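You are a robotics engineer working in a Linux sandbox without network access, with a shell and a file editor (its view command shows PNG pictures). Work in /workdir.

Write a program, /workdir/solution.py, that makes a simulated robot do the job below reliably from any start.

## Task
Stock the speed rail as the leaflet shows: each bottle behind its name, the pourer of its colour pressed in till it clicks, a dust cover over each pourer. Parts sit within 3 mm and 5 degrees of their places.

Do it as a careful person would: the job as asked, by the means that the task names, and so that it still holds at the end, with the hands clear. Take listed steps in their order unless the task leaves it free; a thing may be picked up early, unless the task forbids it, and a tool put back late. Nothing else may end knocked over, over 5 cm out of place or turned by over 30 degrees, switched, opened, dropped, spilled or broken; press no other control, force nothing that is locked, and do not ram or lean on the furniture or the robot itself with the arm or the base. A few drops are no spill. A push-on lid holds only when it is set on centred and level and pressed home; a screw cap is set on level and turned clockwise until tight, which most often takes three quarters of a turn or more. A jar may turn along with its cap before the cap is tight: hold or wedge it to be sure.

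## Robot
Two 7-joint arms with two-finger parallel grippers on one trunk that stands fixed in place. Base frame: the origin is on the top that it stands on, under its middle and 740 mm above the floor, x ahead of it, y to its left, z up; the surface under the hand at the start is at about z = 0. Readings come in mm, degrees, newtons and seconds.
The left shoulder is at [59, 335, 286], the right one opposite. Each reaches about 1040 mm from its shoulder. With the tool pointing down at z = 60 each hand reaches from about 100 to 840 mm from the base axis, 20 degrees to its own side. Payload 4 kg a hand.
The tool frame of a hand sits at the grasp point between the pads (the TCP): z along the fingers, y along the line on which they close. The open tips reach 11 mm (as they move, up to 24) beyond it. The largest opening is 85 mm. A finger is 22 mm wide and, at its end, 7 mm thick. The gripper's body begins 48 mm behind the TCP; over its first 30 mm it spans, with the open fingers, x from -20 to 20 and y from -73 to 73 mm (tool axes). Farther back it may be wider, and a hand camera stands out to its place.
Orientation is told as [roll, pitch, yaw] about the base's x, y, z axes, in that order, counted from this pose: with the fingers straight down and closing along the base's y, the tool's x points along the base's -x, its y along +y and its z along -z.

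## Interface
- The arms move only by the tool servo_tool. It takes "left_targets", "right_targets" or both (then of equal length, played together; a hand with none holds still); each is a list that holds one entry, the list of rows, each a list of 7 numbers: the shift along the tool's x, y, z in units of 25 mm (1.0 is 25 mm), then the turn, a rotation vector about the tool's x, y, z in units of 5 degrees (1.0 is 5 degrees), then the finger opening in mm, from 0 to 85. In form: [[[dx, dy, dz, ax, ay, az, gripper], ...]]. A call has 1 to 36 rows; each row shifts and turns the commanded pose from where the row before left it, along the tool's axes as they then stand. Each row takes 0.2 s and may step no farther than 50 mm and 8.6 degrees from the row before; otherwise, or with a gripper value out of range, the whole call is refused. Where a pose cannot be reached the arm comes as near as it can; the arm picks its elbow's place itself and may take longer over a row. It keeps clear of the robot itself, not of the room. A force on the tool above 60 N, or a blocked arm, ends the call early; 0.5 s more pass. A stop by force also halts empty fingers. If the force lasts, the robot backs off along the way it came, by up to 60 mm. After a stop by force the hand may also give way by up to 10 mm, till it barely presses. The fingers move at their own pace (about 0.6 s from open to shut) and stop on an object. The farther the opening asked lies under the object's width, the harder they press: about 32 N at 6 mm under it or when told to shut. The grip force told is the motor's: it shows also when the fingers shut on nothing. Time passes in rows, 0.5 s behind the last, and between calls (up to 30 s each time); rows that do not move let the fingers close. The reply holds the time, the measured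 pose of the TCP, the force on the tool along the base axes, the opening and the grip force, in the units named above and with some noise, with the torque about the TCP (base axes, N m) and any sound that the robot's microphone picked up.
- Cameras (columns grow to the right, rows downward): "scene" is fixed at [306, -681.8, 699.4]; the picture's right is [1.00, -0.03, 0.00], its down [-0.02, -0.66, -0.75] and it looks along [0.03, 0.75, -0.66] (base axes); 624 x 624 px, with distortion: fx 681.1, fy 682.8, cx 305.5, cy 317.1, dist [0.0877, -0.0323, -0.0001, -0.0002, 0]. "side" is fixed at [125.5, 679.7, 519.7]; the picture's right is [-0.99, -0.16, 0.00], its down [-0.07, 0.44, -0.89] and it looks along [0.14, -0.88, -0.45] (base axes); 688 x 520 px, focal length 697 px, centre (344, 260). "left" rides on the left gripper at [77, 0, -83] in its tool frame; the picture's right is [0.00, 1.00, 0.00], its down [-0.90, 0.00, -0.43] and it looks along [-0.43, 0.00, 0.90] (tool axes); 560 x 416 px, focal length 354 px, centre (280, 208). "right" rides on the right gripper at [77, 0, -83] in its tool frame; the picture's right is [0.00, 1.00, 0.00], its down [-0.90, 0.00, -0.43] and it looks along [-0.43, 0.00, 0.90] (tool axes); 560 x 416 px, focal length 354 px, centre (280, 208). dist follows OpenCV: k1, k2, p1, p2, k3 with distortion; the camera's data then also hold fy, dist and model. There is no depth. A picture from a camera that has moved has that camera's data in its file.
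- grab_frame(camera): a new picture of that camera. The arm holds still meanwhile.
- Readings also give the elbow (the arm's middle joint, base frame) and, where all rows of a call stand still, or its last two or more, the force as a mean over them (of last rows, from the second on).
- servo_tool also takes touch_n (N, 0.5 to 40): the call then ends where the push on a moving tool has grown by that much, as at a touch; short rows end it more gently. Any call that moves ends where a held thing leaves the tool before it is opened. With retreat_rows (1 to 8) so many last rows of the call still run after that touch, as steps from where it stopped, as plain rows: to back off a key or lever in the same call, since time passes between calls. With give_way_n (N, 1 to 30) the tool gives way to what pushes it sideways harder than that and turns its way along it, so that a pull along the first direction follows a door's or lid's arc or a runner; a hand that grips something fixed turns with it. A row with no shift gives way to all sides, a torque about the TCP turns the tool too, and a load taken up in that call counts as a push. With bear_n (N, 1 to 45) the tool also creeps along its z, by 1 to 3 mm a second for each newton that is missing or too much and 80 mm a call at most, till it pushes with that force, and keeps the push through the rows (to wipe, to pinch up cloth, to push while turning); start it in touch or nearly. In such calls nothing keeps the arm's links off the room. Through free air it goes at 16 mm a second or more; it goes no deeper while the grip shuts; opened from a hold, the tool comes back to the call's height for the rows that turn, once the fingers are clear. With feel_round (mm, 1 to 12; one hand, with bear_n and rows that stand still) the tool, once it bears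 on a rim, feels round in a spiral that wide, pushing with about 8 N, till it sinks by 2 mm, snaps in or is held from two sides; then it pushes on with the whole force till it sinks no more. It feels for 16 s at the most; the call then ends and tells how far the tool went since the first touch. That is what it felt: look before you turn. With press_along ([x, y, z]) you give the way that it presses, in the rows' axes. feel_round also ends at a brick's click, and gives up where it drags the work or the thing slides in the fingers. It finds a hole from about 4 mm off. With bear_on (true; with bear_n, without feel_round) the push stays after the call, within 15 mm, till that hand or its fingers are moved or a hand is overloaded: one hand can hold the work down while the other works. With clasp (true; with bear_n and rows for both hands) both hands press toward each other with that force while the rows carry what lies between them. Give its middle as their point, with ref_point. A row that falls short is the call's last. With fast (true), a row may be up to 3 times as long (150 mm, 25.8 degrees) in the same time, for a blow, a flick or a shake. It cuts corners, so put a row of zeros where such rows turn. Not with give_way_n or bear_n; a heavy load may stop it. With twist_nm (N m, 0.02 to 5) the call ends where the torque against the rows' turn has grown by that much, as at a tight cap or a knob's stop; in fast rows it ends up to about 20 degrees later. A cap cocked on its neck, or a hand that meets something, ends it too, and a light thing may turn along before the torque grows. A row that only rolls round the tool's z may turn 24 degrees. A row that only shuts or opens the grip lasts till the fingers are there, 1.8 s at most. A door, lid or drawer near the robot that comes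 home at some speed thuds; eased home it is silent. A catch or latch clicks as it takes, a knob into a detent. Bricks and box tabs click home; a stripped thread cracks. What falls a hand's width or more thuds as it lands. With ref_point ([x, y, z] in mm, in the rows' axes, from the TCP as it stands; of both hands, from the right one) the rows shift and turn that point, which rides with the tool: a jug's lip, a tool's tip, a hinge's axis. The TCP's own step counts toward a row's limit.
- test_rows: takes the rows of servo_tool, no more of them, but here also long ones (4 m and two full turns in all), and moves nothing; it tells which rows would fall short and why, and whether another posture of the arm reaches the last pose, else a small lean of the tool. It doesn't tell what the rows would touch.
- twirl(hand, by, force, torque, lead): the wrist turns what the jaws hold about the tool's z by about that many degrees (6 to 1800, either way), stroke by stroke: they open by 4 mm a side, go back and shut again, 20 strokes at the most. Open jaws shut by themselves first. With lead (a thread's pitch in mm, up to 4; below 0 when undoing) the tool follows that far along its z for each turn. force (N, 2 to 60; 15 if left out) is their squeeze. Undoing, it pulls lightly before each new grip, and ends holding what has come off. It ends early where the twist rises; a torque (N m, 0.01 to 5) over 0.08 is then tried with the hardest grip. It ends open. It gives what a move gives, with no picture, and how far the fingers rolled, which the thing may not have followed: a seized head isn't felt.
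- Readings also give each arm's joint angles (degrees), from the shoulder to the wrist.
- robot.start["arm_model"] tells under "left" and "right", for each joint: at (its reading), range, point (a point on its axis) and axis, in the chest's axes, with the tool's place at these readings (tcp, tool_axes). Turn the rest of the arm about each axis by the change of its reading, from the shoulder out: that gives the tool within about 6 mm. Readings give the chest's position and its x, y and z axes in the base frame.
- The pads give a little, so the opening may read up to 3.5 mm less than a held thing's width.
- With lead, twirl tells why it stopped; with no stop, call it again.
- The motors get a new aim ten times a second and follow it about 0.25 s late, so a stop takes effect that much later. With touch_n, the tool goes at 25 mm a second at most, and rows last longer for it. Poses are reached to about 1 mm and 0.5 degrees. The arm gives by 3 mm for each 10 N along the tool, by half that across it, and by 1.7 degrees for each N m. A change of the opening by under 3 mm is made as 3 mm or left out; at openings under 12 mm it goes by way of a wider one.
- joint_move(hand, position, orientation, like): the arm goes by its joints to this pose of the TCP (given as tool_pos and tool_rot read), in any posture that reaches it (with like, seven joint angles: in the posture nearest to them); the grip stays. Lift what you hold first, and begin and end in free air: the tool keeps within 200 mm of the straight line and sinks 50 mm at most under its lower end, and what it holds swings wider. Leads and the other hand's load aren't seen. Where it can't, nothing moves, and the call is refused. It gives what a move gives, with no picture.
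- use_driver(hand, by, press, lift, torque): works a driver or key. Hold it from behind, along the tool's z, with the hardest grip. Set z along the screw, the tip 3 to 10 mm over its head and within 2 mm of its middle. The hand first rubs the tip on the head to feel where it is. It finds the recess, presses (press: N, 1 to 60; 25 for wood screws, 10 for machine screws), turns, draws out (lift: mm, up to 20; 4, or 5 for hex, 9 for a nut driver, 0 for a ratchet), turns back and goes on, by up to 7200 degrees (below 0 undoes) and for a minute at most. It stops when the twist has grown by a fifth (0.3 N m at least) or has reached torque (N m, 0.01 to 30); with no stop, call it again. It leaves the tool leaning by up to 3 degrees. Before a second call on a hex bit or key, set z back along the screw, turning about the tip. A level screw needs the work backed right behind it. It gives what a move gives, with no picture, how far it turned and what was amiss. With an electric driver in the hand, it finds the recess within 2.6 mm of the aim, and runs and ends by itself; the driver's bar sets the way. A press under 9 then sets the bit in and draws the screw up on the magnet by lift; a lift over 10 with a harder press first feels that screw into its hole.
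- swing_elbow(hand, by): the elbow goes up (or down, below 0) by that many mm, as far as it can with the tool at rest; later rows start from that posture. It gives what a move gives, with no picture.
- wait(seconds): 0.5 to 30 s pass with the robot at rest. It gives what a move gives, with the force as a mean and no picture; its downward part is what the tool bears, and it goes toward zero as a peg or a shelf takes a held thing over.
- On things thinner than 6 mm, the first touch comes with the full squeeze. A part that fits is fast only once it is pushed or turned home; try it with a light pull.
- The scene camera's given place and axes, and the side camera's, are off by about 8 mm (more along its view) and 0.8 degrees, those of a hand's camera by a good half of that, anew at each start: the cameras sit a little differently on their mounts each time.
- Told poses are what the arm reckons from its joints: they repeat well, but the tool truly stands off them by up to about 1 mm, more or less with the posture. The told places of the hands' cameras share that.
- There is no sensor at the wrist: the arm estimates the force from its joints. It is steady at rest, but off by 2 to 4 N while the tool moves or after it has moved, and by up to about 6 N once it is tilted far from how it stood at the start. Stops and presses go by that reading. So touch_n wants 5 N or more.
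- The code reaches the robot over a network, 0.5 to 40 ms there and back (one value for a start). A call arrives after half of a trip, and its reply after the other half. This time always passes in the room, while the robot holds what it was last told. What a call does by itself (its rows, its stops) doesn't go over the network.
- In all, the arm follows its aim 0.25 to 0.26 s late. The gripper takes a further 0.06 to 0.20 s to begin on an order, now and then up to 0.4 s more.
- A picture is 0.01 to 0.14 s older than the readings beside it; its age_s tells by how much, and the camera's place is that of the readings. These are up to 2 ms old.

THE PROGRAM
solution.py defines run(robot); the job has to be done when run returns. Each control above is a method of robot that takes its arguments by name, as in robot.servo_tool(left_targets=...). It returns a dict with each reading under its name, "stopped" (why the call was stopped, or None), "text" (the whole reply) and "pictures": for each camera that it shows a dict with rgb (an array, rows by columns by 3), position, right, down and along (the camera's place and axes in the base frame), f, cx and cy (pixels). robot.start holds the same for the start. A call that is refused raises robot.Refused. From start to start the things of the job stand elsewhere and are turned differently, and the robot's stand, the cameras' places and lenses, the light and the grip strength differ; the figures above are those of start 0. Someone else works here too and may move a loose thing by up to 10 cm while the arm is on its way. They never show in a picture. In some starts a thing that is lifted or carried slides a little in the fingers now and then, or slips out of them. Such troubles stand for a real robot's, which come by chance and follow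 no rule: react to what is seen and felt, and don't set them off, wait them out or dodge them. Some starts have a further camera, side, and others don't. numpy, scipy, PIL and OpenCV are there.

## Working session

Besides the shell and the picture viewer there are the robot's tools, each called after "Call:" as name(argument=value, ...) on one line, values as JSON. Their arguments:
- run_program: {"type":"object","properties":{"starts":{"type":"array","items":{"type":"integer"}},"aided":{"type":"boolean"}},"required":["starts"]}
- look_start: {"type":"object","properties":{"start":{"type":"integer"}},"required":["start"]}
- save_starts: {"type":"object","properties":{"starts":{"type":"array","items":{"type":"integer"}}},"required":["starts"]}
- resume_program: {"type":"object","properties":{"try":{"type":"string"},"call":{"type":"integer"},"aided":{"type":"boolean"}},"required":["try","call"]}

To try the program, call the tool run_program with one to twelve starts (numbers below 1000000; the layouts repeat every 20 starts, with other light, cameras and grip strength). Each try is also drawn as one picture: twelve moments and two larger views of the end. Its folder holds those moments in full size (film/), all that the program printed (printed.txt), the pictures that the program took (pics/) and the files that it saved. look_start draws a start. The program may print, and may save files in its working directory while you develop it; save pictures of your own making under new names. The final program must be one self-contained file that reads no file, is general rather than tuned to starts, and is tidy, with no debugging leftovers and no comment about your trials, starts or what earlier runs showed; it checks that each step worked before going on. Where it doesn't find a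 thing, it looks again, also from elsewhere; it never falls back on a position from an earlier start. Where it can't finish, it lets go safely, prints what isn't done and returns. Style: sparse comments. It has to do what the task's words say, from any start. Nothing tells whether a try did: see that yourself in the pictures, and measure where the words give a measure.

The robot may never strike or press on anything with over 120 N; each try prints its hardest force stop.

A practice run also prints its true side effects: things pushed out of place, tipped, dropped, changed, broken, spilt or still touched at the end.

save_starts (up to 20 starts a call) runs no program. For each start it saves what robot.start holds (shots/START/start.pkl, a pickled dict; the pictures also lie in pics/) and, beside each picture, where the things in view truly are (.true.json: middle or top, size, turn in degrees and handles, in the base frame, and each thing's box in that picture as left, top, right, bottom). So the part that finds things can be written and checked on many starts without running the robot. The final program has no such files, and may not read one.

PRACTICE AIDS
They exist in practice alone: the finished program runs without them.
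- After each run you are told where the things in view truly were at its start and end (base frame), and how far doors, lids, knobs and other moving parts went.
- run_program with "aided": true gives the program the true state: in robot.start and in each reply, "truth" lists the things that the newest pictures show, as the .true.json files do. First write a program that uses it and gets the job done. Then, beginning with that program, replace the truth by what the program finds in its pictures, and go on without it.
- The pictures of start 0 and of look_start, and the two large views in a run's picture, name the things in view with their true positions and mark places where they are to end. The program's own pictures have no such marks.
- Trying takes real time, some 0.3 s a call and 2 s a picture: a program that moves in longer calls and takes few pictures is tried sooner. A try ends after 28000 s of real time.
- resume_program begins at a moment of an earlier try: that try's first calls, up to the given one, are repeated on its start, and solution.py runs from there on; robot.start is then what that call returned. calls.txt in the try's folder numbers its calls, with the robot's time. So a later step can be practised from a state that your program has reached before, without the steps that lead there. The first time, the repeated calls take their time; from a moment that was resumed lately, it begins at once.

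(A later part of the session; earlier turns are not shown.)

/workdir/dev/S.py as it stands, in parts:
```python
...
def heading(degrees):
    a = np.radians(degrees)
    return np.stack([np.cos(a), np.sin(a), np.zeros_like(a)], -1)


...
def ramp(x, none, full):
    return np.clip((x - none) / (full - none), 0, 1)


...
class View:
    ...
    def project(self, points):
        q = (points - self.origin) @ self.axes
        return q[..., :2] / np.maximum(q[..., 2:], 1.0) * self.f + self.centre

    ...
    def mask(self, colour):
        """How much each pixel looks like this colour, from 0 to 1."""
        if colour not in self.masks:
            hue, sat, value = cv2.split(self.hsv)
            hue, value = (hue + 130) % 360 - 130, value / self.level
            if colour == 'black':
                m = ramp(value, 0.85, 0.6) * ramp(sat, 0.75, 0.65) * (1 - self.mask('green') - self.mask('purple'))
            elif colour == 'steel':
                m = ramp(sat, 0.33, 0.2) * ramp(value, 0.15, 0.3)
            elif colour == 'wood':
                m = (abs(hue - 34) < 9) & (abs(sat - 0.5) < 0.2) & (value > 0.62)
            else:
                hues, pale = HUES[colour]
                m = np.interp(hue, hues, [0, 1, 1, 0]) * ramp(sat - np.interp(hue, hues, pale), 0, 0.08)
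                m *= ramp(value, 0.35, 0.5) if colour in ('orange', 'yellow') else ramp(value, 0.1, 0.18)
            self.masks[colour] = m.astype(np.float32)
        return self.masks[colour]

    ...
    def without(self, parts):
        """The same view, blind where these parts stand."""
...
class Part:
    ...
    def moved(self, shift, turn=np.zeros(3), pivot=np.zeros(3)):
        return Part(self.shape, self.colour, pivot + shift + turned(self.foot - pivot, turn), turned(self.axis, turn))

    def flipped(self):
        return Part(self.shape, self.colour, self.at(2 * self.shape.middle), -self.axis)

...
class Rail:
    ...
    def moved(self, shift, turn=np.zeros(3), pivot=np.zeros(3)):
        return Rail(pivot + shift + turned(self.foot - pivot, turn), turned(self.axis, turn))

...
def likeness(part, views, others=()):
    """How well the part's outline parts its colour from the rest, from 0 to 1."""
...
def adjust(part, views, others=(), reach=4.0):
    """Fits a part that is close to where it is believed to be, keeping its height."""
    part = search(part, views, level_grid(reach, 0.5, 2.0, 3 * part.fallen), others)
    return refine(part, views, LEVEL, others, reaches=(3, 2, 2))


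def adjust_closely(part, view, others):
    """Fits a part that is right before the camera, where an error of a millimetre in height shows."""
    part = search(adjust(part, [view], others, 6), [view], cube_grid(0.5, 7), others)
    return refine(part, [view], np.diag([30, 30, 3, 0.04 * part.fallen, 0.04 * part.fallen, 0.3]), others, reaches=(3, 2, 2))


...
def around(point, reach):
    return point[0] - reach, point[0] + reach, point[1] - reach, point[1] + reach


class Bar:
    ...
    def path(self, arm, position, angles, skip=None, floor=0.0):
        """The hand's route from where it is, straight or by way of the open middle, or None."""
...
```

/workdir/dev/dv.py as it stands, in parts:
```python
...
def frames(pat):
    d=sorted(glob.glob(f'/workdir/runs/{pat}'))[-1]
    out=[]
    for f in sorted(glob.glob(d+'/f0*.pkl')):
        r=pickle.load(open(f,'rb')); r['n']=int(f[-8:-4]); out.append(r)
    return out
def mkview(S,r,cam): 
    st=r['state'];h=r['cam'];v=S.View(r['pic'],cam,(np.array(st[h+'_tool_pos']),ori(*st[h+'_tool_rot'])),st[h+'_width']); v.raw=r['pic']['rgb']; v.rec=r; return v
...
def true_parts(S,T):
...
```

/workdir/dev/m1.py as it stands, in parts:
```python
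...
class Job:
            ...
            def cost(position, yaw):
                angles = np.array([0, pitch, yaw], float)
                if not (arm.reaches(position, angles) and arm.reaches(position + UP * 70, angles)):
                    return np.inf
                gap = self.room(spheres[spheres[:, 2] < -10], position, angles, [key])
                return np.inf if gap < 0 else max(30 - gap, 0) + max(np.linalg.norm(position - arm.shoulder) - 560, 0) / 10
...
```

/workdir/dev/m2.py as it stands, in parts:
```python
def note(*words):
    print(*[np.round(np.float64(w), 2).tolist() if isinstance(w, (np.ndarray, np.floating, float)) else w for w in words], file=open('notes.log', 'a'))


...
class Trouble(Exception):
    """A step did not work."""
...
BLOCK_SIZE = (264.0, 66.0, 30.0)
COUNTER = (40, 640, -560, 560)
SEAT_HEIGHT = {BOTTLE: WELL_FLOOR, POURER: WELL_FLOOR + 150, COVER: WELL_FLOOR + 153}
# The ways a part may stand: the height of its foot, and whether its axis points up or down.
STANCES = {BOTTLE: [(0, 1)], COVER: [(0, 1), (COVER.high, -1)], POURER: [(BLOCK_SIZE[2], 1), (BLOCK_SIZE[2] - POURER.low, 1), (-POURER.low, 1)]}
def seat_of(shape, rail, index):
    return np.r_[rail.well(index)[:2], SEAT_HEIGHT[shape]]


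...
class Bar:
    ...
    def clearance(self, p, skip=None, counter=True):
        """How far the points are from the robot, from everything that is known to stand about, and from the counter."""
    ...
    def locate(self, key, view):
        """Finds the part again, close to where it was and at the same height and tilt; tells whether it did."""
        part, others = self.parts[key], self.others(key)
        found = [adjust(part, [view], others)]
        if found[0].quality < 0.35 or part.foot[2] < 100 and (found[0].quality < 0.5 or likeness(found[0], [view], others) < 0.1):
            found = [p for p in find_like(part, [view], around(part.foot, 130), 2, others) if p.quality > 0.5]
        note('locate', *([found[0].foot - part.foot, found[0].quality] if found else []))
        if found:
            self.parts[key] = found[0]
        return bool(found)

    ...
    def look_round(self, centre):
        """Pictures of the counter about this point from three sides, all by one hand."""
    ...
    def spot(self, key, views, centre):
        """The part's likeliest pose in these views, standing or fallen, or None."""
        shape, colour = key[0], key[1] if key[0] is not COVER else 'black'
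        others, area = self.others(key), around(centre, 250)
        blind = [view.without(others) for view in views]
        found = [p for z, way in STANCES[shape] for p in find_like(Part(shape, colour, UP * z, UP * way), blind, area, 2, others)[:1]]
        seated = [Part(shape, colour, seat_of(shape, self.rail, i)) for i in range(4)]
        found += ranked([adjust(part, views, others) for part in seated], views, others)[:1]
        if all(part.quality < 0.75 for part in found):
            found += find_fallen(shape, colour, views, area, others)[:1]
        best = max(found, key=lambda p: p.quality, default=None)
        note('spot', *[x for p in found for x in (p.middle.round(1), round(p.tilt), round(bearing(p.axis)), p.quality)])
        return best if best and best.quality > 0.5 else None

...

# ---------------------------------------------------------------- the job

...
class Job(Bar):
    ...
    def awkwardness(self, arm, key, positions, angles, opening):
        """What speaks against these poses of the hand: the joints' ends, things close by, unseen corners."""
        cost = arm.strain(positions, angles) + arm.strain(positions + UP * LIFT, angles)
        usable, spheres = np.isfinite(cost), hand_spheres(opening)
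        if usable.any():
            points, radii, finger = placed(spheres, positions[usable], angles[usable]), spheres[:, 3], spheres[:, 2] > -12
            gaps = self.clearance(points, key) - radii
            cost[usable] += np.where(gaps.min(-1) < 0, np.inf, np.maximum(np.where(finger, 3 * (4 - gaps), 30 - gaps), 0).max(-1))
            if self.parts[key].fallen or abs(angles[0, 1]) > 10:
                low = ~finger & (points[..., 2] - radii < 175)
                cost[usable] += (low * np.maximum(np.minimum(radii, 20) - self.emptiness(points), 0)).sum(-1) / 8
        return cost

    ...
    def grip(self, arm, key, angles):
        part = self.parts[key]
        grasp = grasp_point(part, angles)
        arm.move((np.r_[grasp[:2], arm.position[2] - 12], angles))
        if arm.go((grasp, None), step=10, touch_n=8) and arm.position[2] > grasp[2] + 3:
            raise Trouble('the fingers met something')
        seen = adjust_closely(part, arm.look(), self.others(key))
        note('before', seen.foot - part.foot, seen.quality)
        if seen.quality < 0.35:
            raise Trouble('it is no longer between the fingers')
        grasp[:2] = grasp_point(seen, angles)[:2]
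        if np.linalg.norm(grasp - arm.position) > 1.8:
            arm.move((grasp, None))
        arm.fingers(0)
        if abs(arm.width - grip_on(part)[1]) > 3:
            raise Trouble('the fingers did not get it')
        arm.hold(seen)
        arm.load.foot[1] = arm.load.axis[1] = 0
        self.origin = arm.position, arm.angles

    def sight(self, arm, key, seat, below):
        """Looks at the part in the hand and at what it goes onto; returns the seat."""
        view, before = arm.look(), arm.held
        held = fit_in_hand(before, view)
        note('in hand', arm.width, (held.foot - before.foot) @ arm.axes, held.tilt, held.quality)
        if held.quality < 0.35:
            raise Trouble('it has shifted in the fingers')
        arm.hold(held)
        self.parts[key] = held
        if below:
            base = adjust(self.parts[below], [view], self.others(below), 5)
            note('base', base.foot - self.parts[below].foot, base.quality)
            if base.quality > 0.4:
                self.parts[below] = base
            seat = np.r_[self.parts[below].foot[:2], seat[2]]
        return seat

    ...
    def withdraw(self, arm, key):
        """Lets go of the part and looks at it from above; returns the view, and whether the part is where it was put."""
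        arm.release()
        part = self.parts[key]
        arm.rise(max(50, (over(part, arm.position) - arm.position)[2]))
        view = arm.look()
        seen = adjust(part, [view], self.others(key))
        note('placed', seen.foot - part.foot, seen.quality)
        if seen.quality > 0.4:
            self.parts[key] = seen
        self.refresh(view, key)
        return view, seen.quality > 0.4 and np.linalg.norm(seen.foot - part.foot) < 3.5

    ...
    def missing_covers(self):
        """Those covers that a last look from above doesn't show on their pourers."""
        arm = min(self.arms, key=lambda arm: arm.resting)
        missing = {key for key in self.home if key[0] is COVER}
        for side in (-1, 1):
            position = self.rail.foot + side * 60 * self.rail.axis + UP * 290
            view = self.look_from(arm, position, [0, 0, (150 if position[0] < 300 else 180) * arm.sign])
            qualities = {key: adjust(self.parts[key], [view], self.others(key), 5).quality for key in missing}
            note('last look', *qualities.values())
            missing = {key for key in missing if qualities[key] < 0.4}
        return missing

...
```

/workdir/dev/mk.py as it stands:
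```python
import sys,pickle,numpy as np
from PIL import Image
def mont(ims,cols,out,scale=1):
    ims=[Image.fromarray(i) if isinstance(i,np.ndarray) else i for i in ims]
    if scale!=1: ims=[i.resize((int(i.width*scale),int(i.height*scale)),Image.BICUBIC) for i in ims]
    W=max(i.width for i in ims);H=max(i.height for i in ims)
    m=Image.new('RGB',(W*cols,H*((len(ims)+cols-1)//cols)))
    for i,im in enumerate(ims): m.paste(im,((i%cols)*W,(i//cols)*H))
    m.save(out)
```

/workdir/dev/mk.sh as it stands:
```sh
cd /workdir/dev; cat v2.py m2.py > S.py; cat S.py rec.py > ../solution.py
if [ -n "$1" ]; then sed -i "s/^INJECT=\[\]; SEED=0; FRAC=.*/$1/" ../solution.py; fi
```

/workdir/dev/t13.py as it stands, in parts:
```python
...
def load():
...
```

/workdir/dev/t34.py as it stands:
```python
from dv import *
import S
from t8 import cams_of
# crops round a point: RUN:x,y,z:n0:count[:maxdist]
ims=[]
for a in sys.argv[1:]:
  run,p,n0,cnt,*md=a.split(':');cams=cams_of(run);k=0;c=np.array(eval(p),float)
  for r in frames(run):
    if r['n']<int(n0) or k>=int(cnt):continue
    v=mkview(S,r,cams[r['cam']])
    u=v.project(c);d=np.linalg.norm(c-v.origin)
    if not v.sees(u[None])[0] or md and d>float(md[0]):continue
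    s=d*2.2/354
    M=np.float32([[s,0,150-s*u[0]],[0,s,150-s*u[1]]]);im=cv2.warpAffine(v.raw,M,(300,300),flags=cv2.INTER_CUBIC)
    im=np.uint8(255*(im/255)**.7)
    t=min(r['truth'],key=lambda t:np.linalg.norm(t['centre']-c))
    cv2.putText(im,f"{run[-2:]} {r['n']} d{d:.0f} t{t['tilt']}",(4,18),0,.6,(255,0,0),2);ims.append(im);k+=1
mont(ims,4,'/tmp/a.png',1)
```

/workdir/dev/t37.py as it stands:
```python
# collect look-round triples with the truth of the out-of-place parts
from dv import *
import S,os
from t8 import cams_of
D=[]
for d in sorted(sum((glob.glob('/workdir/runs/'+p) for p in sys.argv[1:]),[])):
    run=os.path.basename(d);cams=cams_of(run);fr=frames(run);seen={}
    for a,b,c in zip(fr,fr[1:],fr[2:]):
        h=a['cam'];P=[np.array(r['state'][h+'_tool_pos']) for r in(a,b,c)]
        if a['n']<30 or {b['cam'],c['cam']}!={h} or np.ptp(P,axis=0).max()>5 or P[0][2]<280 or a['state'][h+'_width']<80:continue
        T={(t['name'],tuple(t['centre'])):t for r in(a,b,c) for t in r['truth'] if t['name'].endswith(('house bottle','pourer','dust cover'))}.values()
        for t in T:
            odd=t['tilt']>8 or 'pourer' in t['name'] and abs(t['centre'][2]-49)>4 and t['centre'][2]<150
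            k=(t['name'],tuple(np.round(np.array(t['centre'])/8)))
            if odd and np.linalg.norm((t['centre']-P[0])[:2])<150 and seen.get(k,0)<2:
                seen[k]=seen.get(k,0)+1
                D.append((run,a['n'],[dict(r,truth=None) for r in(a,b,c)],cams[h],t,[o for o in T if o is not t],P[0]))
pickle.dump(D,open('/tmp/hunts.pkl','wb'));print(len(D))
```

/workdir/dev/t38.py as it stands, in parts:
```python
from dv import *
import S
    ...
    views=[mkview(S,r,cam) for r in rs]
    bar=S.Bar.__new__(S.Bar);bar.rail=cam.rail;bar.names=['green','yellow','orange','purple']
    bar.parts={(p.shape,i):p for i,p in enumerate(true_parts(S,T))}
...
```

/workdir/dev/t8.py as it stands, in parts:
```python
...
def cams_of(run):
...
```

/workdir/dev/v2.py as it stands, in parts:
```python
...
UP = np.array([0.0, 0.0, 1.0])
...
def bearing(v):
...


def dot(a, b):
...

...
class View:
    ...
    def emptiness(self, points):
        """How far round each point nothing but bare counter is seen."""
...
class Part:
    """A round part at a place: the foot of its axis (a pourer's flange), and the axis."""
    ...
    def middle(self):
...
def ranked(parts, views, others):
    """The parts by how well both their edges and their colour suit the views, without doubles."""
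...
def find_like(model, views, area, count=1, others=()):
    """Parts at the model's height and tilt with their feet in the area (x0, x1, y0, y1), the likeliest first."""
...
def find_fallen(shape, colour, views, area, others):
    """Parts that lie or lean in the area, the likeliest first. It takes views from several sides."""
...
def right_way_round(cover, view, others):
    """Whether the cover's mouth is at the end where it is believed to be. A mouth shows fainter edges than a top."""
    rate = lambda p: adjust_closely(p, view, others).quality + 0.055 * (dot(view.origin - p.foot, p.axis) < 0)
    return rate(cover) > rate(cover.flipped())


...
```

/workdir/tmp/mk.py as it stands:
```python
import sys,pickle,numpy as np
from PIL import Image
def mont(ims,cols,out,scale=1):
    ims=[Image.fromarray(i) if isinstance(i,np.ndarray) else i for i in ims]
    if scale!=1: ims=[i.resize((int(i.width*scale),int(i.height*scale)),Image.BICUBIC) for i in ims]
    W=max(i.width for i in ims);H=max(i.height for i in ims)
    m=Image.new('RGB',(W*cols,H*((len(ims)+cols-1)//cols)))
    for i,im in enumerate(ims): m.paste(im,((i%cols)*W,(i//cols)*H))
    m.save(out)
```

```bash
cd /workdir/dev; python end.py '019*' | cut -c1-330 | grep -v "^Not done\|^$"
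```

```text
019_start27 Not done: the orange place from its dust cover on: no hand has room to take it
  [bottle green] I3 s(394,-269,75) t0 q0.79 ok 
  [bottle orange] I3 s(94,-202,26) t90 q0.85 s(95,-202,26) t90 q0.83 U pl20/20L U pl20/20L ok U pl-15/75 U pl-15/75 ok 
  [bottle yellow] I2 s(250,222,75) t0 q0.81 ok 
  [bottle purple] I2 s(256,230,25) t90 q0.67 pr-15/75 ok 
  [pourer green] I3 s(242,-20,62) t0 q0.76 ok 
  [pourer yellow] I2 s(236,96,40) t0 q0.75 ok 
  [pourer orange] I5 s(236,-95,62) t0 q0.74 ok 
  [pourer purple] I5 s(251,6,62) t0 q0.74 ok 
  [cover green] I4 s(452,297,17) t88 q0.63 s(451,295,16) t89 q0.74 pl-29/60 ok 
  [cover yellow] I3 s(467,53,16) t88 q0.68 pl43/-45 ok 
  [cover orange] I2 s- s(364,-61,32) t0 q0.66 T:no hand has room to take i s- s(364,-60,32) t0 q0.63 T:no hand has room to take i s(364,-60,32) t0 q0.63 
  [cover purple] I3 s- s(437,-180,32) t0 q0.63 s- s(437,-112,15) t91 q0.6 s- s(440,-179,32) t0 q0.64 s- 
  [cover orange] T:no hand has room to take i s- s(437,-180,32) t0 q0.62 s- s(437,-112,15) t91 q0.59 s(364,-60,32) t0 q0.6 T:no hand has room to take i s- s(438,-181,32) t0 q0.54 s(438,-113,16) t91 q0.51 
  [cover purple] s(438,-181,32) t0 q0.58 s(373,-143,32) t0 q0.55 T:no hand has room to take i s(373,-144,32) t0 q0.55 T:no hand has room to take i s(438,-180,32) t0 q0.52
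019_start48 Not done: the yellow place from its bottle on: no hand has room to take it
  [explore] s- s(474,257,75) t0 q0.72 
  [bottle green] I3 s(397,-281,27) t91 q0.82 s(397,-281,27) t90 q0.77 pr45/-45 ok 
  [bottle orange] I2 s(265,-236,75) t0 q0.78 ok 
  [bottle yellow] I4 s(422,232,26) t89 q0.8 T:no hand has room to take i s(422,232,26) t89 q0.82 T:no hand has room to take i s(422,232,27) t90 q0.81 
  [bottle purple] I3 s(475,255,75) t0 q0.63 ok 
  [bottle yellow] T:no hand has room to take i s- s(419,229,27) t90 q0.69 s(420,229,26) t90 q0.84 T:no hand has room to take i s(420,229,26) t90 q0.84 
  [pourer green] I1 s(220,62,40) t0 q0.8 ok 
  [pourer orange] I3 s(58,-23,15) t107 q0.71 s- s(59,-23,15) t107 q0.68 s- s(58,-22,14) t98 q0.8 s- 
  [pourer purple] I4 s(240,110,62) t0 q0.8 ok 
  [pourer orange] s- s(58,-24,15) t108 q0.68 s- s(58,-22,13) t108 q0.76 s- T:it was not found 
  [cover green] I2 s(512,161,32) t0 q0.57 ok 
  [cover purple] s(465,-124,32) t0 q0.6 FLIP pr50/-40L I4 s(461,-145,33) t0 q0.7 ok
```

```bash
cd /workdir/dev; grep -A5 "== dust cover purple" ../runs/019_start48/notes.log | cut -c1-90; python - <<'E'
from dv import *
last=None
for r in frames('019_start27'):
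    s=[(t['centre'],t['yaw']) for t in r['truth'] if t['name']=='straw block']
    if s and s!=last: print(r['n'],s);last=s
E
grep -n "" ../runs/019_start27/calls.log | awk -F'[ :]' '$2>=112 && $2<=136' | grep -v pic | cut -d' ' -f1,3-13 | cut -d: -f2| cut -c1-100 | sed -n 1,30p | awk 'NR%2==0'; n=$(grep pic ../runs/019_start48/calls.log | awk '$1>470{print $1}' | head -30 | tr '\n' ' '); python t34.py 019_start48:464,-124,32:455:2:200 019_start48:422,232,27:95:2:420
```

```text
== dust cover purple
plan 12.95 left [0.0, 0.0, 210.0] [0.0, 0.0, 225.0]
locate
spot [464.6, -123.8, 32.0] 0 0 0.6 [464.8, -123.9, 32.1] 180 0 0.58 [355.8, 75.1, 189.0] 0
plan 12.47 left [0.0, 0.0, 30.0] [0.0, 0.0, 45.0]
locate [0.11, -0.32, 0.0] 0.58
173 [([370.0, 375.0, 24.0], 0.0)]
435 [([384.0, 363.0, 35.0], 13.0)]
440 [([411.0, 377.0, 24.0], 25.0)]
113 every row is in reach
115 servo l [103.7, -200.7, 33.7] [-0.3, 20.0, 7.9] F[-0.9, 0.1, -0.1]
118 servo l [283.2, -274.2, 97.4] [0.2, 20.1, 7.9] F[0.1, -0.3, -2.2]
121 servo l [284.0, -274.7, 34.1] [0.3, 20.1, 7.9] F[0.9, 0.6, -0.6]
123 servo l [284.1, -273.9, 99.2] [0.2, 20.1, 7.9] F[0.8, 1.1, 1.9]
126 left hand would fall short
128 servo l [278.2, -278.0, 98.6] [-0.2, -14.8, 7.7] F[-0.1, 0.0, 1.3]
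131 left hand would fall short
133 servo l [278.8, -277.8, 87.1] [0.1, -15.2, 7.6] F[-0.5, -1.1, 1.4]
136 servo l [277.8, -278.5, 36.1] [0.1, -15.2, 7.6] F[-0.6, 0.5, 1.6]
```

View /tmp/a.png

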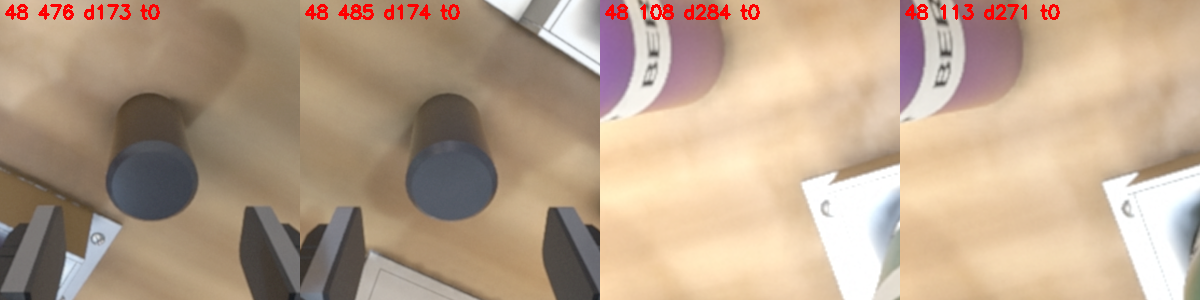

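```bash
cd /workdir/dev; cat > t41.py <<'E'
from dv import *
import S,os
from t8 import cams_of
R=[];rng=np.random.default_rng(0)
for d in sorted(glob.glob('/workdir/runs/01[24589]*')):
    run=os.path.basename(d);cams=cams_of(run)
    if len(cams)<2:continue
    for r in frames(run):
        h=r['cam'];st=r['state'];tp=np.array(st[h+'_tool_pos'])
        if r['n']<26 or st[h+'_finger_force']>10 or not 100<tp[2]<130: continue
        P=sorted(true_parts(S,r['truth']),key=lambda p:np.linalg.norm((p.foot-tp)[:2]))
        if not P or P[0].shape is not S.COVER or np.linalg.norm((P[0].foot-tp)[:2])>12:continue
        v=mkview(S,r,cams[h]);p=P[0];row=[]
        for sh in (0,rng.uniform(10,25),rng.uniform(40,90)):
            q=S.adjust(p.moved(sh*S.heading(rng.uniform(0,360))),[v],P[1:]);row+=[q.quality,S.likeness(q,[v],P[1:])] if sh==0 or np.linalg.norm(q.foot-p.foot)>4 else [0,0]
        R.append(row+[S.adjust_closely(p,v,P[1:]).quality-S.adjust_closely(p.flipped(),v,P[1:]).quality])
R=np.array(R);print(len(R));print('true low q',R[np.argsort(R[:,0])[:6],:2].tolist().__repr__()[:0],R[np.argsort(R[:,0])[:6],:2].ravel());print('true low l',R[np.argsort(R[:,1])[:5],:2].ravel())
print('near',R[np.argsort(-R[:,2])[:5],2:4].ravel(),'far',R[np.argsort(-R[:,4])[:4],4:6].ravel());print('flip margin',np.sort(R[:,6])[:12])
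E
python t41.py
```

```text
115
true low q  [0.44 0.55 0.52 0.68 0.53 0.68 0.58 0.53 0.58 0.39 0.58 0.58]
true low l [0.71 0.29 0.62 0.3  0.62 0.3  0.68 0.36 0.87 0.39]
near [0.27 0.39 0.25 0.32 0.25 0.19 0.25 0.32 0.24 0.25] far [0.26 0.29 0.26 0.01 0.25 0.03 0.23 0.  ]
flip margin [0.02 0.04 0.05 0.05 0.06 0.06 0.07 0.07 0.07 0.07 0.08 0.08]
```

```bash
cd /workdir/dev; for k in "in hand" base placed before; do echo -n "$k: "; grep -h "^$k" ../runs/01[24589]*/notes.log | awk '{printf "%.2f\n",$NF}' | sort -n | head -12 | tr '\n' ' '; echo; done; python - <<'E'
v=open('v2.py').read();m=open('m2.py').read()
def rep(s,a,b):
    assert s.count(a)==1,(a,s.count(a)); return s.replace(a,b)
v=rep(v,'''    rate = lambda p: adjust_closely(p, view, others).quality + 0.055 * (dot(view.origin - p.foot, p.axis) < 0)
''','''    bonus = 0.085 if 45 < cover.tilt < 135 else 0.015
    rate = lambda p: adjust_closely(p, view, others).quality + bonus * (dot(view.origin - p.foot, p.axis) < 0)
''')
m=rep(m,"found[0].quality < 0.35 or part.foot[2] < 100 and (found[0].quality < 0.5 or likeness(found[0], [view], others) < 0.1):","found[0].quality < SEEN or part.foot[2] < 100 and likeness(found[0], [view], others) < 0.1:")
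m=rep(m,"COUNTER = (40, 640, -560, 560)\n","COUNTER = (40, 640, -560, 560)\nSEEN = 0.36  # the least share of a part's edges that a picture must bear out\n")
for a in ("seen.quality < 0.35","held.quality < 0.35","base.quality > 0.4","if seen.quality > 0.4","view, seen.quality > 0.4","qualities[key] < 0.4"):
    m=rep(m,a,a.rsplit(' ',1)[0]+' SEEN')
m=rep(m,'''                low = ~finger & (points[..., 2] - radii < 175)
                cost[usable] += (low * np.maximum(np.minimum(radii, 20) - self.emptiness(points), 0)).sum(-1) / 8
''','''                low = ~finger * np.interp(points[..., 2] - radii, [40, 100, 175, 176], [0.5, 0.15, 0.1, 0])
                cost[usable] += (low * np.maximum(np.minimum(radii, 20) - self.emptiness(points), 0)).sum(-1)
''')
old=m[m.index("        found = [p for z, way in STANCES"):m.index("# ---------------------------------------------------------------- the job")]
m=rep(m,old,'''        possible = lambda parts: [p for p in parts if self.clearance(p.middle, key, False) > 0.4 * shape.radius][:1]
        found = ranked([adjust(Part(shape, colour, seat_of(shape, self.rail, i)), views, others) for i in range(4)], views, others)
        for height, way in STANCES[shape]:
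            found += possible(find_like(Part(shape, colour, UP * height, UP * way), blind, area, 2, others))
        if all(part.quality < 0.75 for part in found):
            found += possible(find_fallen(shape, colour, views, area, others))
        note('spot', *[x for p in found for x in (p.middle.round(1), round(p.tilt), round(bearing(p.axis)), p.quality)])
        return max((part for part in found if part.quality > 0.5), key=lambda part: part.quality, default=None)

    def hunt(self, key, centres):
        """Looks for a part about these places, and then all over the counter."""
        self.parts.pop(key, None)
        self.strayed.add(key)
        centres, glimpses = [*centres, *(np.array([x, y, 0.0]) for y in (0, -260, 260) for x in (450, 220))], []
        while centres:
            centre = centres.pop(0)
            views = self.look_round(centre)
            part = self.spot(key, views, centre) if views else None
            if part and np.linalg.norm((part.middle - centre)[:2]) < 110:
                self.parts[key] = part
                return
            if part:
                if all(np.linalg.norm(part.middle - other.middle) > 30 for other in glimpses) and len(glimpses) < 5:
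                    centres.insert(0, part.middle)
                glimpses.append(part)
        if not glimpses:
            raise Trouble('it was not found')
        self.parts[key] = max(glimpses, key=lambda part: part.quality)


''')
open('v2.py','w').write(v);open('m2.py','w').write(m)
E
sh mk.sh "INJECT=['bottle*','pourer*','dust cover*']; SEED=2; FRAC=(0.05,0.2)"; sed -i 's/bar.rail=cam.rail;/bar.rail=cam.rail;bar.arms=[];bar.block=bar.leaflet=None;/' t38.py; python t38.py "green pourer" | tail -3
```

```text
in hand: 0.48 0.54 0.57 0.59 0.59 0.59 0.60 0.60 0.61 0.61 0.61 0.62 
base: 0.50 0.55 0.56 0.60 0.61 0.62 0.62 0.64 0.64 0.64 0.65 0.66 
placed: 0.04 0.46 0.52 0.55 0.55 0.56 0.56 0.57 0.59 0.59 0.59 0.59 
before: 0.28 0.35 0.44 0.44 0.48 0.48 0.49 0.49 0.51 0.53 0.54 0.55 
6 of 6
```

Call:
run_program(starts=[30,37], aided=true)

```text
start 30: the program ran to its end; ended at 2006 s after 903 calls; force stops 0; side effects: none; picture: runs/020_start30/film.png
truly, at the start (base frame, mm): green house bottle middle [425.0, -307.0, 75.0], turned -146.0 degrees; dust cover middle [454.0, 166.0, 32.0], turned -79.0 degrees; yellow house bottle middle [261.0, 231.0, 75.0], turned -25.0 degrees; dust cover middle [483.0, 100.0, 32.0], turned 43.0 degrees; orange house bottle middle [233.0, -203.0, 75.0], turned -101.0 degrees; dust cover middle [464.0, -1.0, 32.0], turned -70.0 degrees; purple house bottle middle [379.0, 260.0, 75.0], turned 68.0 degrees; dust cover middle [486.0, -129.0, 32.0], turned -109.0 degrees; green pourer middle [233.0, -34.0, 49.0], turned -43.0 degrees; yellow pourer middle [217.0, 97.0, 49.0], turned 22.0 degrees; orange pourer middle [241.0, -100.0, 49.0], turned 87.0 degrees; purple pourer middle [225.0, 31.0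, 49.0], turned 152.0 degrees; purple straw middle [415.0, 375.0, 88.0], turned -90.0 degrees; purple straw middle [370.0, 375.0, 88.0], turned -90.0 degrees; purple straw middle [325.0, 375.0, 88.0], turned -90.0 degrees; leaflet middle [641.0, -2.0, 133.0], turned -91.0 degrees
truly, at the end (base frame, mm): green house bottle middle [359.0, 109.0, 79.0], turned -171.0 degrees; dust cover middle [532.0, 79.0, 18.0], turned -1.0 degrees; yellow house bottle middle [359.0, 29.0, 79.0], turned -18.0 degrees; dust cover middle [490.0, 89.0, 17.0], turned -8.0 degrees; orange house bottle middle [360.0, -51.0, 79.0], turned -98.0 degrees; dust cover middle [360.0, -52.0, 189.0], turned 128.0 degrees; purple house bottle middle [426.0, 176.0, 26.0], turned 32.0 degrees; dust cover middle [487.0, -133.0, 32.0], turned -110.0 degrees; green pourer middle [359.0, 109.0, 173.0], turned -88.0 degrees; yellow pourer middle [359.0, 29.0, 173.0], turned -91.0 degrees; orange pourer middle [360.0, -51.0, 173.0], turned -88.0 degrees; purple pourer middle [225.0, 31.0, 49.0], turned 152.0 degrees; purple straw middle [323.0, 374.0, 88.0], turned -90.0 degrees; purple straw middle [368.0, 374.0, 88.0], turned -90.0 degrees; ice cone middle [300.0, 480.0, 54.0], turned -90.0 degrees; purple straw middle [413.0, 374.0, 88.0], turned -90.0 degrees
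Not done: the purple place from its bottle on: no hand has room to take it
Not done: the green place from its dust cover on: no hand has room to take it
Not done: the yellow place from its dust cover on: it was not found

start 37: the program ran to its end; ended at 1693 s after 788 calls; force stops 0; side effects: none; picture: runs/020_start37/film.png
truly, at the start (base frame, mm): green house bottle middle [451.0, -450.0, 75.0], turned -108.0 degrees; dust cover middle [452.0, 16.0, 32.0], turned -121.0 degrees; yellow house bottle middle [237.0, 143.0, 75.0], turned -110.0 degrees; dust cover middle [502.0, -82.0, 32.0], turned -46.0 degrees; orange house bottle middle [286.0, -359.0, 75.0], turned 140.0 degrees; dust cover middle [454.0, -158.0, 32.0], turned -110.0 degrees; purple house bottle middle [473.0, 119.0, 75.0], turned -23.0 degrees; dust cover middle [455.0, -265.0, 32.0], turned -113.0 degrees; green pourer middle [211.0, -134.0, 49.0], turned -44.0 degrees; yellow pourer middle [198.0, -3.0, 49.0], turned 21.0 degrees; orange pourer middle [218.0, -200.0, 49.0], turned 86.0 degrees; purple pourer middle [205.0, -68.0, 49.0], turned 151.0 degrees; leaflet middle [649.0, -79.0, 133.0], turned -89.0 degrees; purple straw middle [415.0, 275.0, 88.0], turned -90.0 degrees; purple straw middle [370.0, 275.0, 88.0], turned -90.0 degrees; purple straw middle [325.0, 275.0, 88.0], turned -90.0 degrees
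truly, at the end (base frame, mm): green house bottle middle [360.0, 9.0, 79.0], turned 143.0 degrees; dust cover middle [440.0, -118.0, 18.0], turned 156.0 degrees; yellow house bottle middle [361.0, -70.0, 79.0], turned -111.0 degrees; dust cover middle [502.0, -82.0, 32.0], turned -46.0 degrees; orange house bottle middle [361.0, -150.0, 79.0], turned 55.0 degrees; dust cover middle [458.0, -161.0, 32.0], turned -106.0 degrees; purple house bottle middle [359.0, -231.0, 79.0], turned -4.0 degrees; dust cover middle [360.0, -231.0, 189.0], turned -109.0 degrees; green pourer middle [360.0, 9.0, 173.0], turned -89.0 degrees; yellow pourer middle [295.0, 22.0, 13.0], turned -119.0 degrees; orange pourer middle [51.0, -274.0, 13.0], turned 56.0 degrees; purple pourer middle [359.0, -231.0, 173.0], turned -90.0 degrees; ice cone middle [300.0, 380.0, 54.0], turned -90.0 degrees; purple straw middle [323.0, 273.0, 88.0], turned -89.0 degrees; purple straw middle [371.0, 278.0, 88.0], turned -90.0 degrees; ice cone middle [390.0, 380.0, 54.0], turned -20.0 degrees
Not done: the yellow place from its pourer on: no hand has room to take it
Not done: the orange place from its pourer on: no hand has room to take it
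Not done: the green place from its dust cover on: no hand has room to take it
```

```bash
cd /workdir/dev; python end.py '020*' | grep -v "^Not done\|^$" | sed 's/T:no hand has room to take i/NOROOM/g; s/ q0\.[0-9]*//g' | cut -c1-170; cat t25.py hz.py
```

```text
020_start30 Not done: the purple place from its bottle on: no hand has room to take it
  [bottle green] I3 s(416,-405,26) t90 s(416,-404,26) t90 pr45/-45 ok 
  [bottle orange] I2 s(234,-204,75) t0 ok 
  [bottle yellow] I4 s(276,205,75) t0 ok 
  [bottle purple] I2 s- s(427,176,26) t90 NOROOM s(427,176,26) t90 NOROOM s(427,176,25) t90 
  [bottle purple] NOROOM s(427,176,26) t90 NOROOM s(427,176,26) t90 
  [pourer green] I2 s(234,-32,40) t0 ok 
  [pourer yellow] I2 s(215,97,40) t0 ok 
  [pourer orange] I4 s(115,-121,15) t104 s(115,-121,14) t103 pl28/-75 ok 
  [cover green] NOROOM s- 
  [cover yellow] I2 s- s(492,88,16) t90 s(491,89,16) t90 NOROOM s- s(492,88,16) t90 s- NOROOM s- 
  [cover orange] I3 s- s(439,-61,32) t0 s- s(455,-57,16) t91 s- s(491,88,16) t90 s(456,-58,16) t89 s- pr-31/60 ok 
  [cover green] s- s(492,88,16) t90 s(372,-110,64) t49 s- NOROOM s- s(492,88,21) t99 s- pr54/-45 FLIP NOROOM s- s(492,88,16) t86 s- 
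  [cover yellow] s- T:it was not found
020_start37 Not done: the yellow place from its pourer on: no hand has room to take it
  [bottle green] I4 s(358,-460,27) t91 s(358,-460,27) t90 pr-30/60 ok 
  [bottle orange] I2 s(280,-456,26) t90 s(281,-456,26) t90 pr30/-60 ok 
  [bottle yellow] I2 s(239,143,75) t0 ok 
  [bottle purple] I5 s(451,87,26) t90 pr-15/75 ok 
  [pourer green] I2 s(210,-136,40) t0 ok 
  [pourer yellow] I3 s(290,28,15) t103 NOROOM s(290,28,15) t103 NOROOM s(290,28,15) t103 
  [pourer orange] I3 s(43,-271,16) t104 
  [pourer purple] I3 s(214,-135,42) t105 pl-5/-20L ok T:it is not where it was put s(437,156,16) t98 pr38/-60 ok 
  [pourer yellow] NOROOM s(290,33,13) t104 s(290,30,14) t103 NOROOM s(290,30,14) t103 
  [pourer orange] s- s(41,-270,14) t104 s(42,-272,17) t103 NOROOM s(42,-273,15) t103 NOROOM s(41,-273,15) t103 
  [cover green] I2 s- s(444,-115,26) t60 s- s(589,469,44) t134 s- NOROOM s- s(440,-116,16) t90 s- NOROOM s- s(441,-116,16) t85 s- 
  [cover purple] I1 s(458,-268,32) t0 ok 
  [cover green] NOROOM s(441,-116,16) t91 s- s(441,-120,24) t84 s- NOROOM s- s(-38,144,41) t135 s- s(441,-116,18) t93 s-
from hz import *
import collections
rng=np.random.default_rng(int(sys.argv[2]));S.note=lambda *a:N.append(a)
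C=collections.Counter();N=[];T=[]
for run in sys.argv[1].split(','):
    job,fr,cams=job_of(run)
    for shape in S.NOUNS:
        for i in ((0,2,1,3) if shape is S.BOTTLE else range(4)):
            key=(shape,i if shape is S.COVER else job.names[i]);old=job.parts[key]
            try: job.plan(key,seat(job,key),None)
            except S.Trouble: print('standing fails',run,key[1],S.NOUNS[shape])
            while 1:
                t=rng.uniform();mid=(old.foot*t+seat(job,key)*(1-t))*[1,1,0]+np.r_[rng.normal(size=2)*90,shape.radius-3*(shape is S.POURER)]
                ax=S.unit(S.heading(rng.uniform(0,360))-S.UP*.18*(shape is S.POURER));p=S.Part(shape,old.colour,mid-shape.middle*ax,ax);sp=p.spheres()
                if mid[0]>60 and (job.clearance(sp[:,:3]*[1,1,0]+S.UP*20,key)>3).all():break
            job.parts[key]=p;t=time.time()
            try:
                pl=job.plan(key,seat(job,key),None);kind='lying' if pl.lying else 'up';c=N[-1][1]
                if pl.lying:
                    ld=job.parts[key];ax=S.orientation(pl.take);load=S.Part(shape,'',(ld.foot-S.grasp_point(ld,pl.take))@ax,ld.axis@ax)
                    pos,an=S.setting_pose(load,pl.seat,pl.yaw,True);R=S.orientation(an);job.parts[key]=S.Part(shape,old.colour,pos+R@load.foot,R@load.axis)
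                    try: kind+='>'+('lying' if job.plan(key,seat(job,key),None).lying else 'up')
                    except S.Trouble: kind+='>none'
            except S.Trouble: kind,c='none',0
            T.append(time.time()-t);C[S.NOUNS[shape],kind]+=1
            if kind!='up':print(run,S.NOUNS[shape],mid.round(),round(S.bearing(p.axis)),kind,round(c),round(job.clearance(sp[:,:3]*[1,1,0]+S.UP*20,key).min()))
            home(job,key)
print(sorted(C.items()),np.mean(T),max(T))
from dv import *
import S,os
from t8 import cams_of
S.note=lambda *a:None
class Fake:
    def __init__(s,k): s.start=pickle.load(open(f'/workdir/shots/{k%20}/start.pkl','rb'))
def job_of(run,upto=10**9):
    k=int(run.split('start')[1]);job=S.Job(Fake(k));cams=cams_of(run);fr=frames(run)
    for arm in job.arms:
        arm.camera=cams[arm.side];arm.rail=cams[arm.side].rail;arm.reply=dict(arm.reply);arm.reply[arm.side+'_tool_pos']=arm.rest[0];arm.reply[arm.side+'_tool_rot']=arm.rest[1];arm.angles=arm.rest[1]
    job.rail=job.arms[1].rail
    job.views=[mkview(S,r,cams[r['cam']]) for r in fr if r['n']<28 and r['cam']!='scene']
    job.leaflet=S.find_leaflet(job.rail,job.views);job.names=list(S.HUES);cov=[]
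    for r in fr:
        if r['n']>27: break
        for p in true_parts(S,r['truth']):
            if p.shape is not S.COVER: job.parts[p.shape,p.colour]=p
            elif all(np.linalg.norm(p.foot-c.foot)>9 for c in cov): cov.append(p)
    for i,c in enumerate(sorted(cov,key=lambda p:-p.foot[1])): job.parts[S.COVER,i]=c
    row=np.array([p.foot for p in job.others() if p.shape is S.POURER]);job.block=row.mean(0)*[1,1,.5],np.linalg.svd(row-row.mean(0))[2][0]
    return job,fr,cams
def seat(job,key):
    i=key[1] if key[0] is S.COVER else job.names.index(key[1])
    return np.r_[job.rail.well(i)[:2],S.SEAT_HEIGHT[key[0]]]
def home(job,key): job.parts[key]=S.Part(key[0],job.parts[key].colour,seat(job,key))
```

```bash
cd /workdir/dev; sed -i 's/seen.get(k,0)<2/seen.get(k,0)<3/' t37.py; python t37.py '018*' '019*' '020*'; cat > t42.py <<'E'
from dv import *
import S
S.note=lambda *a:None
D=pickle.load(open('/tmp/hunts.pkl','rb'));ims=[];R=[]
D=[d for d in D if 'cover' in d[4]['name'] and not any('cover' in o['name'] and o['tilt']>8 and np.linalg.norm(np.subtract(o['centre'],d[4]['centre']))<250 for o in d[5])]
for run,k,rs,cam,t,T,c in D[int(sys.argv[1])::2]:
    views=[mkview(S,r,cam) for r in rs];O=true_parts(S,T);cen=np.array(t['centre'],float)
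    F=S.find_fallen(S.COVER,'black',views,S.around(cen,250),O)
    ok=[p for p in F if np.linalg.norm(p.middle-cen)<7 and abs(p.tilt-90)<10]
    bad=max([p.quality for p in F if np.linalg.norm(p.middle-cen)>25],default=0)
    l=S.likeness(ok[0],views,O) if ok else 0
    print(f"{run[-2:]}:{k} q{ok[0].quality if ok else 0:.2f} l{l:.2f} bad{bad:.2f} |",end=' ')
    if not ok or ok[0].quality<.55:
        row=[]
        for v in views:
            u=v.project(cen);M=np.float32([[1.3,0,70-1.3*u[0]],[0,1.3,70-1.3*u[1]]])
            row.append(np.vstack([cv2.warpAffine(x,M,(140,140)) for x in(v.raw,np.uint8(255*np.dstack([v.mask('black'),v.mask('black'),v.without(O).open]))) ]))
        ims.append(np.hstack(row))
pickle.dump(ims,open(f'/tmp/ims{sys.argv[1]}.pkl','wb'))
E
python t42.py 0 > /tmp/o1 & python t42.py 1 > /tmp/o2; wait; cat /tmp/o1 /tmp/o2; python -c "
from dv import *
mont((pickle.load(open('/tmp/ims0.pkl','rb'))+pickle.load(open('/tmp/ims1.pkl','rb')))[:6],3,'/tmp/a.png',1)"
```

```text
83
23:251 q0.77 l0.67 bad0.32 | 23:373 q0.00 l0.00 bad0.40 | 23:435 q0.81 l0.77 bad0.39 | 23:460 q0.75 l0.69 bad0.00 | 44:270 q0.56 l0.38 bad0.29 | 44:274 q0.00 l0.00 bad0.39 | 27:418 q0.73 l0.72 bad0.36 | 27:517 q0.00 l0.00 bad0.36 | 27:525 q0.00 l0.00 bad0.41 | 27:566 q0.00 l0.00 bad0.32 | 30:163 q0.00 l0.00 bad0.32 | 37:477 q0.00 l0.00 bad0.36 | 37:496 q0.71 l0.57 bad0.41 | 23:333 q0.65 l0.52 bad0.34 | 23:417 q0.85 l0.83 bad0.39 | 23:437 q0.79 l0.79 bad0.66 | 23:518 q0.68 l0.59 bad0.40 | 44:272 q0.00 l0.00 bad0.35 | 44:387 q0.75 l0.70 bad0.35 | 27:468 q0.68 l0.58 bad0.38 | 27:523 q0.00 l0.00 bad0.36 | 27:560 q0.00 l0.00 bad0.40 | 27:572 q0.00 l0.00 bad0.42 | 30:375 q0.00 l0.00 bad0.44 | 37:483 q0.00 l0.00 bad0.37 | 
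```

View /tmp/a.png

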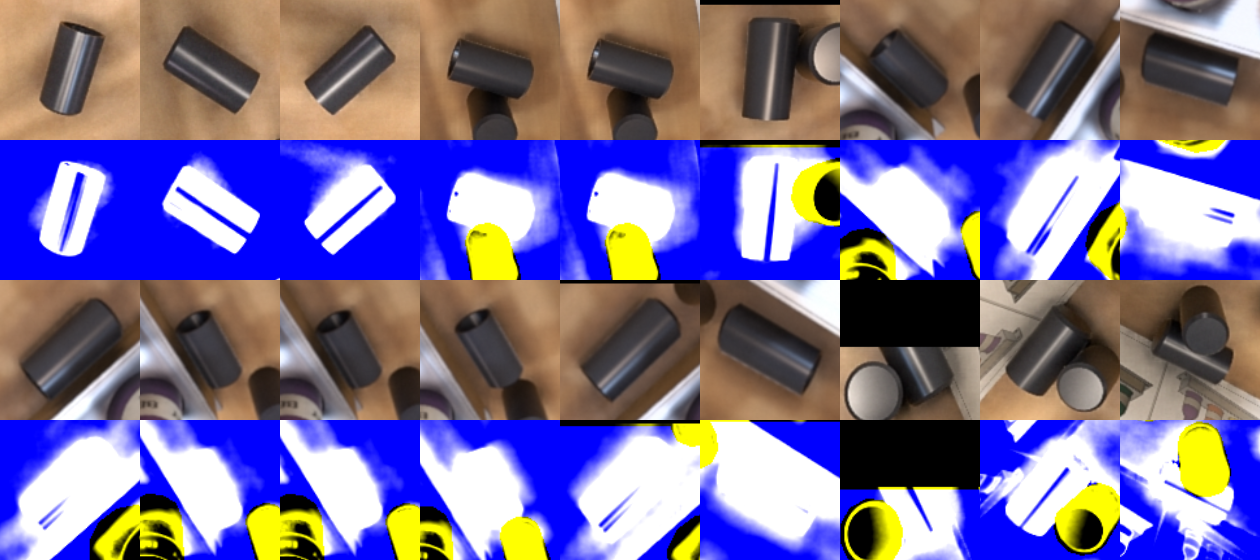

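```bash
cd /workdir/dev; cat > t43.py <<'E'
from dv import *
import S,os
from t8 import cams_of
R=[]
for d in sorted(glob.glob('/workdir/runs/01[245]*'))[int(sys.argv[1])::2]:
    run=os.path.basename(d);cams=cams_of(run)
    if len(cams)<2:continue
    fr=[r for r in frames(run) if r['n']<28];T=[p for r in fr for p in true_parts(S,r['truth']) if p.shape is S.COVER]
    for h in cams:
        V=[mkview(S,r,cams[h]) for r in fr if r['cam']==h]
        F=S.find_like(S.Part(S.COVER,'black',S.UP*0),V,S.COUNTER,4)
        tr=[min(np.linalg.norm(p.foot-t.foot) for t in T)<5 for p in F]
        R.append([sum(tr),min([p.quality for p,t in zip(F,tr) if t],default=0),max([p.quality for p,t in zip(F,tr) if not t],default=0)])
R=np.array(R);print(len(R),'missed',(4-R[:,0]).sum(),'low true',np.sort(R[:,1])[:5],'med',np.median(R[:,1]).round(2),'high false',np.sort(R[:,2])[-3:])
E
python t43.py 0 & python t43.py 1; wait
python - <<'E'
v=open('v2.py').read()
a="m = ramp(value, 0.85, 0.6) * ramp(sat, 0.75, 0.65) * (1 - self.mask('green') - self.mask('purple'))"
assert a in v
v=v.replace(a,"m = ramp(value, 1.0, 0.6) * ramp(sat * value, 0.3, 0.13) * (1 - self.mask('green') - self.mask('purple'))")
open('v2.py','w').write(v)
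E
sh mk.sh; python t43.py 0 & python t43.py 1; wait; python t42.py 0 > /tmp/o1 & python t42.py 1 > /tmp/o2; wait; cat /tmp/o1 /tmp/o2; echo; python t41.py | head -3
```

```text
18 missed 0.0 low true [0.7  0.73 0.74 0.74 0.75] med 0.77 high false [0.39 0.4  0.4 ]
22 missed 2.0 low true [0.72 0.72 0.72 0.73 0.73] med 0.77 high false [0.34 0.34 0.36]
18 missed 0.0 low true [0.64 0.67 0.67 0.68 0.68] med 0.7 high false [0.39 0.41 0.42]
22 missed 3.0 low true [0.63 0.63 0.63 0.64 0.65] med 0.71 high false [0.41 0.48 0.49]
23:251 q0.92 l0.94 bad0.00 | 23:373 q0.91 l0.93 bad0.44 | 23:435 q0.89 l0.94 bad0.38 | 23:460 q0.83 l0.85 bad0.39 | 44:270 q0.81 l0.81 bad0.37 | 44:274 q0.79 l0.78 bad0.25 | 27:418 q0.83 l0.91 bad0.00 | 27:517 q0.66 l0.67 bad0.30 | 27:525 q0.74 l0.71 bad0.40 | 27:566 q0.75 l0.83 bad0.28 | 30:163 q0.53 l0.37 bad0.00 | 37:477 q0.72 l0.66 bad0.43 | 37:496 q0.73 l0.72 bad0.00 | 23:333 q0.85 l0.86 bad0.00 | 23:417 q0.91 l0.94 bad0.29 | 23:437 q0.89 l0.95 bad0.00 | 23:518 q0.82 l0.86 bad0.00 | 44:272 q0.80 l0.78 bad0.18 | 44:387 q0.84 l0.86 bad0.00 | 27:468 q0.87 l0.95 bad0.00 | 27:523 q0.00 l0.00 bad0.00 | 27:560 q0.73 l0.77 bad0.33 | 27:572 q0.71 l0.74 bad0.33 | 30:375 q0.53 l0.45 bad0.33 | 37:483 q0.84 l0.83 bad0.00 | 
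115
true low q  [0.44 0.65 0.52 0.69 0.53 0.59 0.58 0.56 0.58 0.54 0.58 0.57]
true low l [0.81 0.4  0.88 0.41 0.88 0.42 0.87 0.44 0.86 0.45]
```

```bash
cd /workdir/dev; sed -i 's/ramp(sat \* value, 0.3, 0.13)/ramp(sat * value, 0.37, 0.18)/' v2.py; sh mk.sh; python t43.py 0 & python t43.py 1; wait; python t42.py 0 > /tmp/o1 & python t42.py 1 > /tmp/o2; wait; cat /tmp/o1 /tmp/o2 | tr '|' '\n' | awk '{print $2}' | sort | head -8 | tr '\n' ' ';  cat /tmp/o1 /tmp/o2 | tr '|' '\n' | awk '{print $4}' | sort | tail -3 | tr '\n' ' '; (python t38.py "green pourer" | tail -2 & python t38.py "orange pourer" | tail -4; wait)
```

```text
18 missed 0.0 low true [0.72 0.72 0.74 0.74 0.74] med 0.77 high false [0.38 0.41 0.41]
22 missed 3.0 low true [0.7  0.7  0.71 0.71 0.71] med 0.76 high false [0.39 0.49 0.5 ]
 q0.00 q0.00 q0.00 q0.00 q0.58 q0.58 q0.61 bad0.39 bad0.42 bad0.42 2 of 2
48 289 orange pourer [62.0, -14.0, 13.0] 104 -> 6s BAD
48 308 orange pourer [62.0, -14.0, 13.0] 104 -> 5s BAD
48 327 orange pourer [62.0, -14.0, 13.0] 104 -> 4s BAD
9 of 12
```

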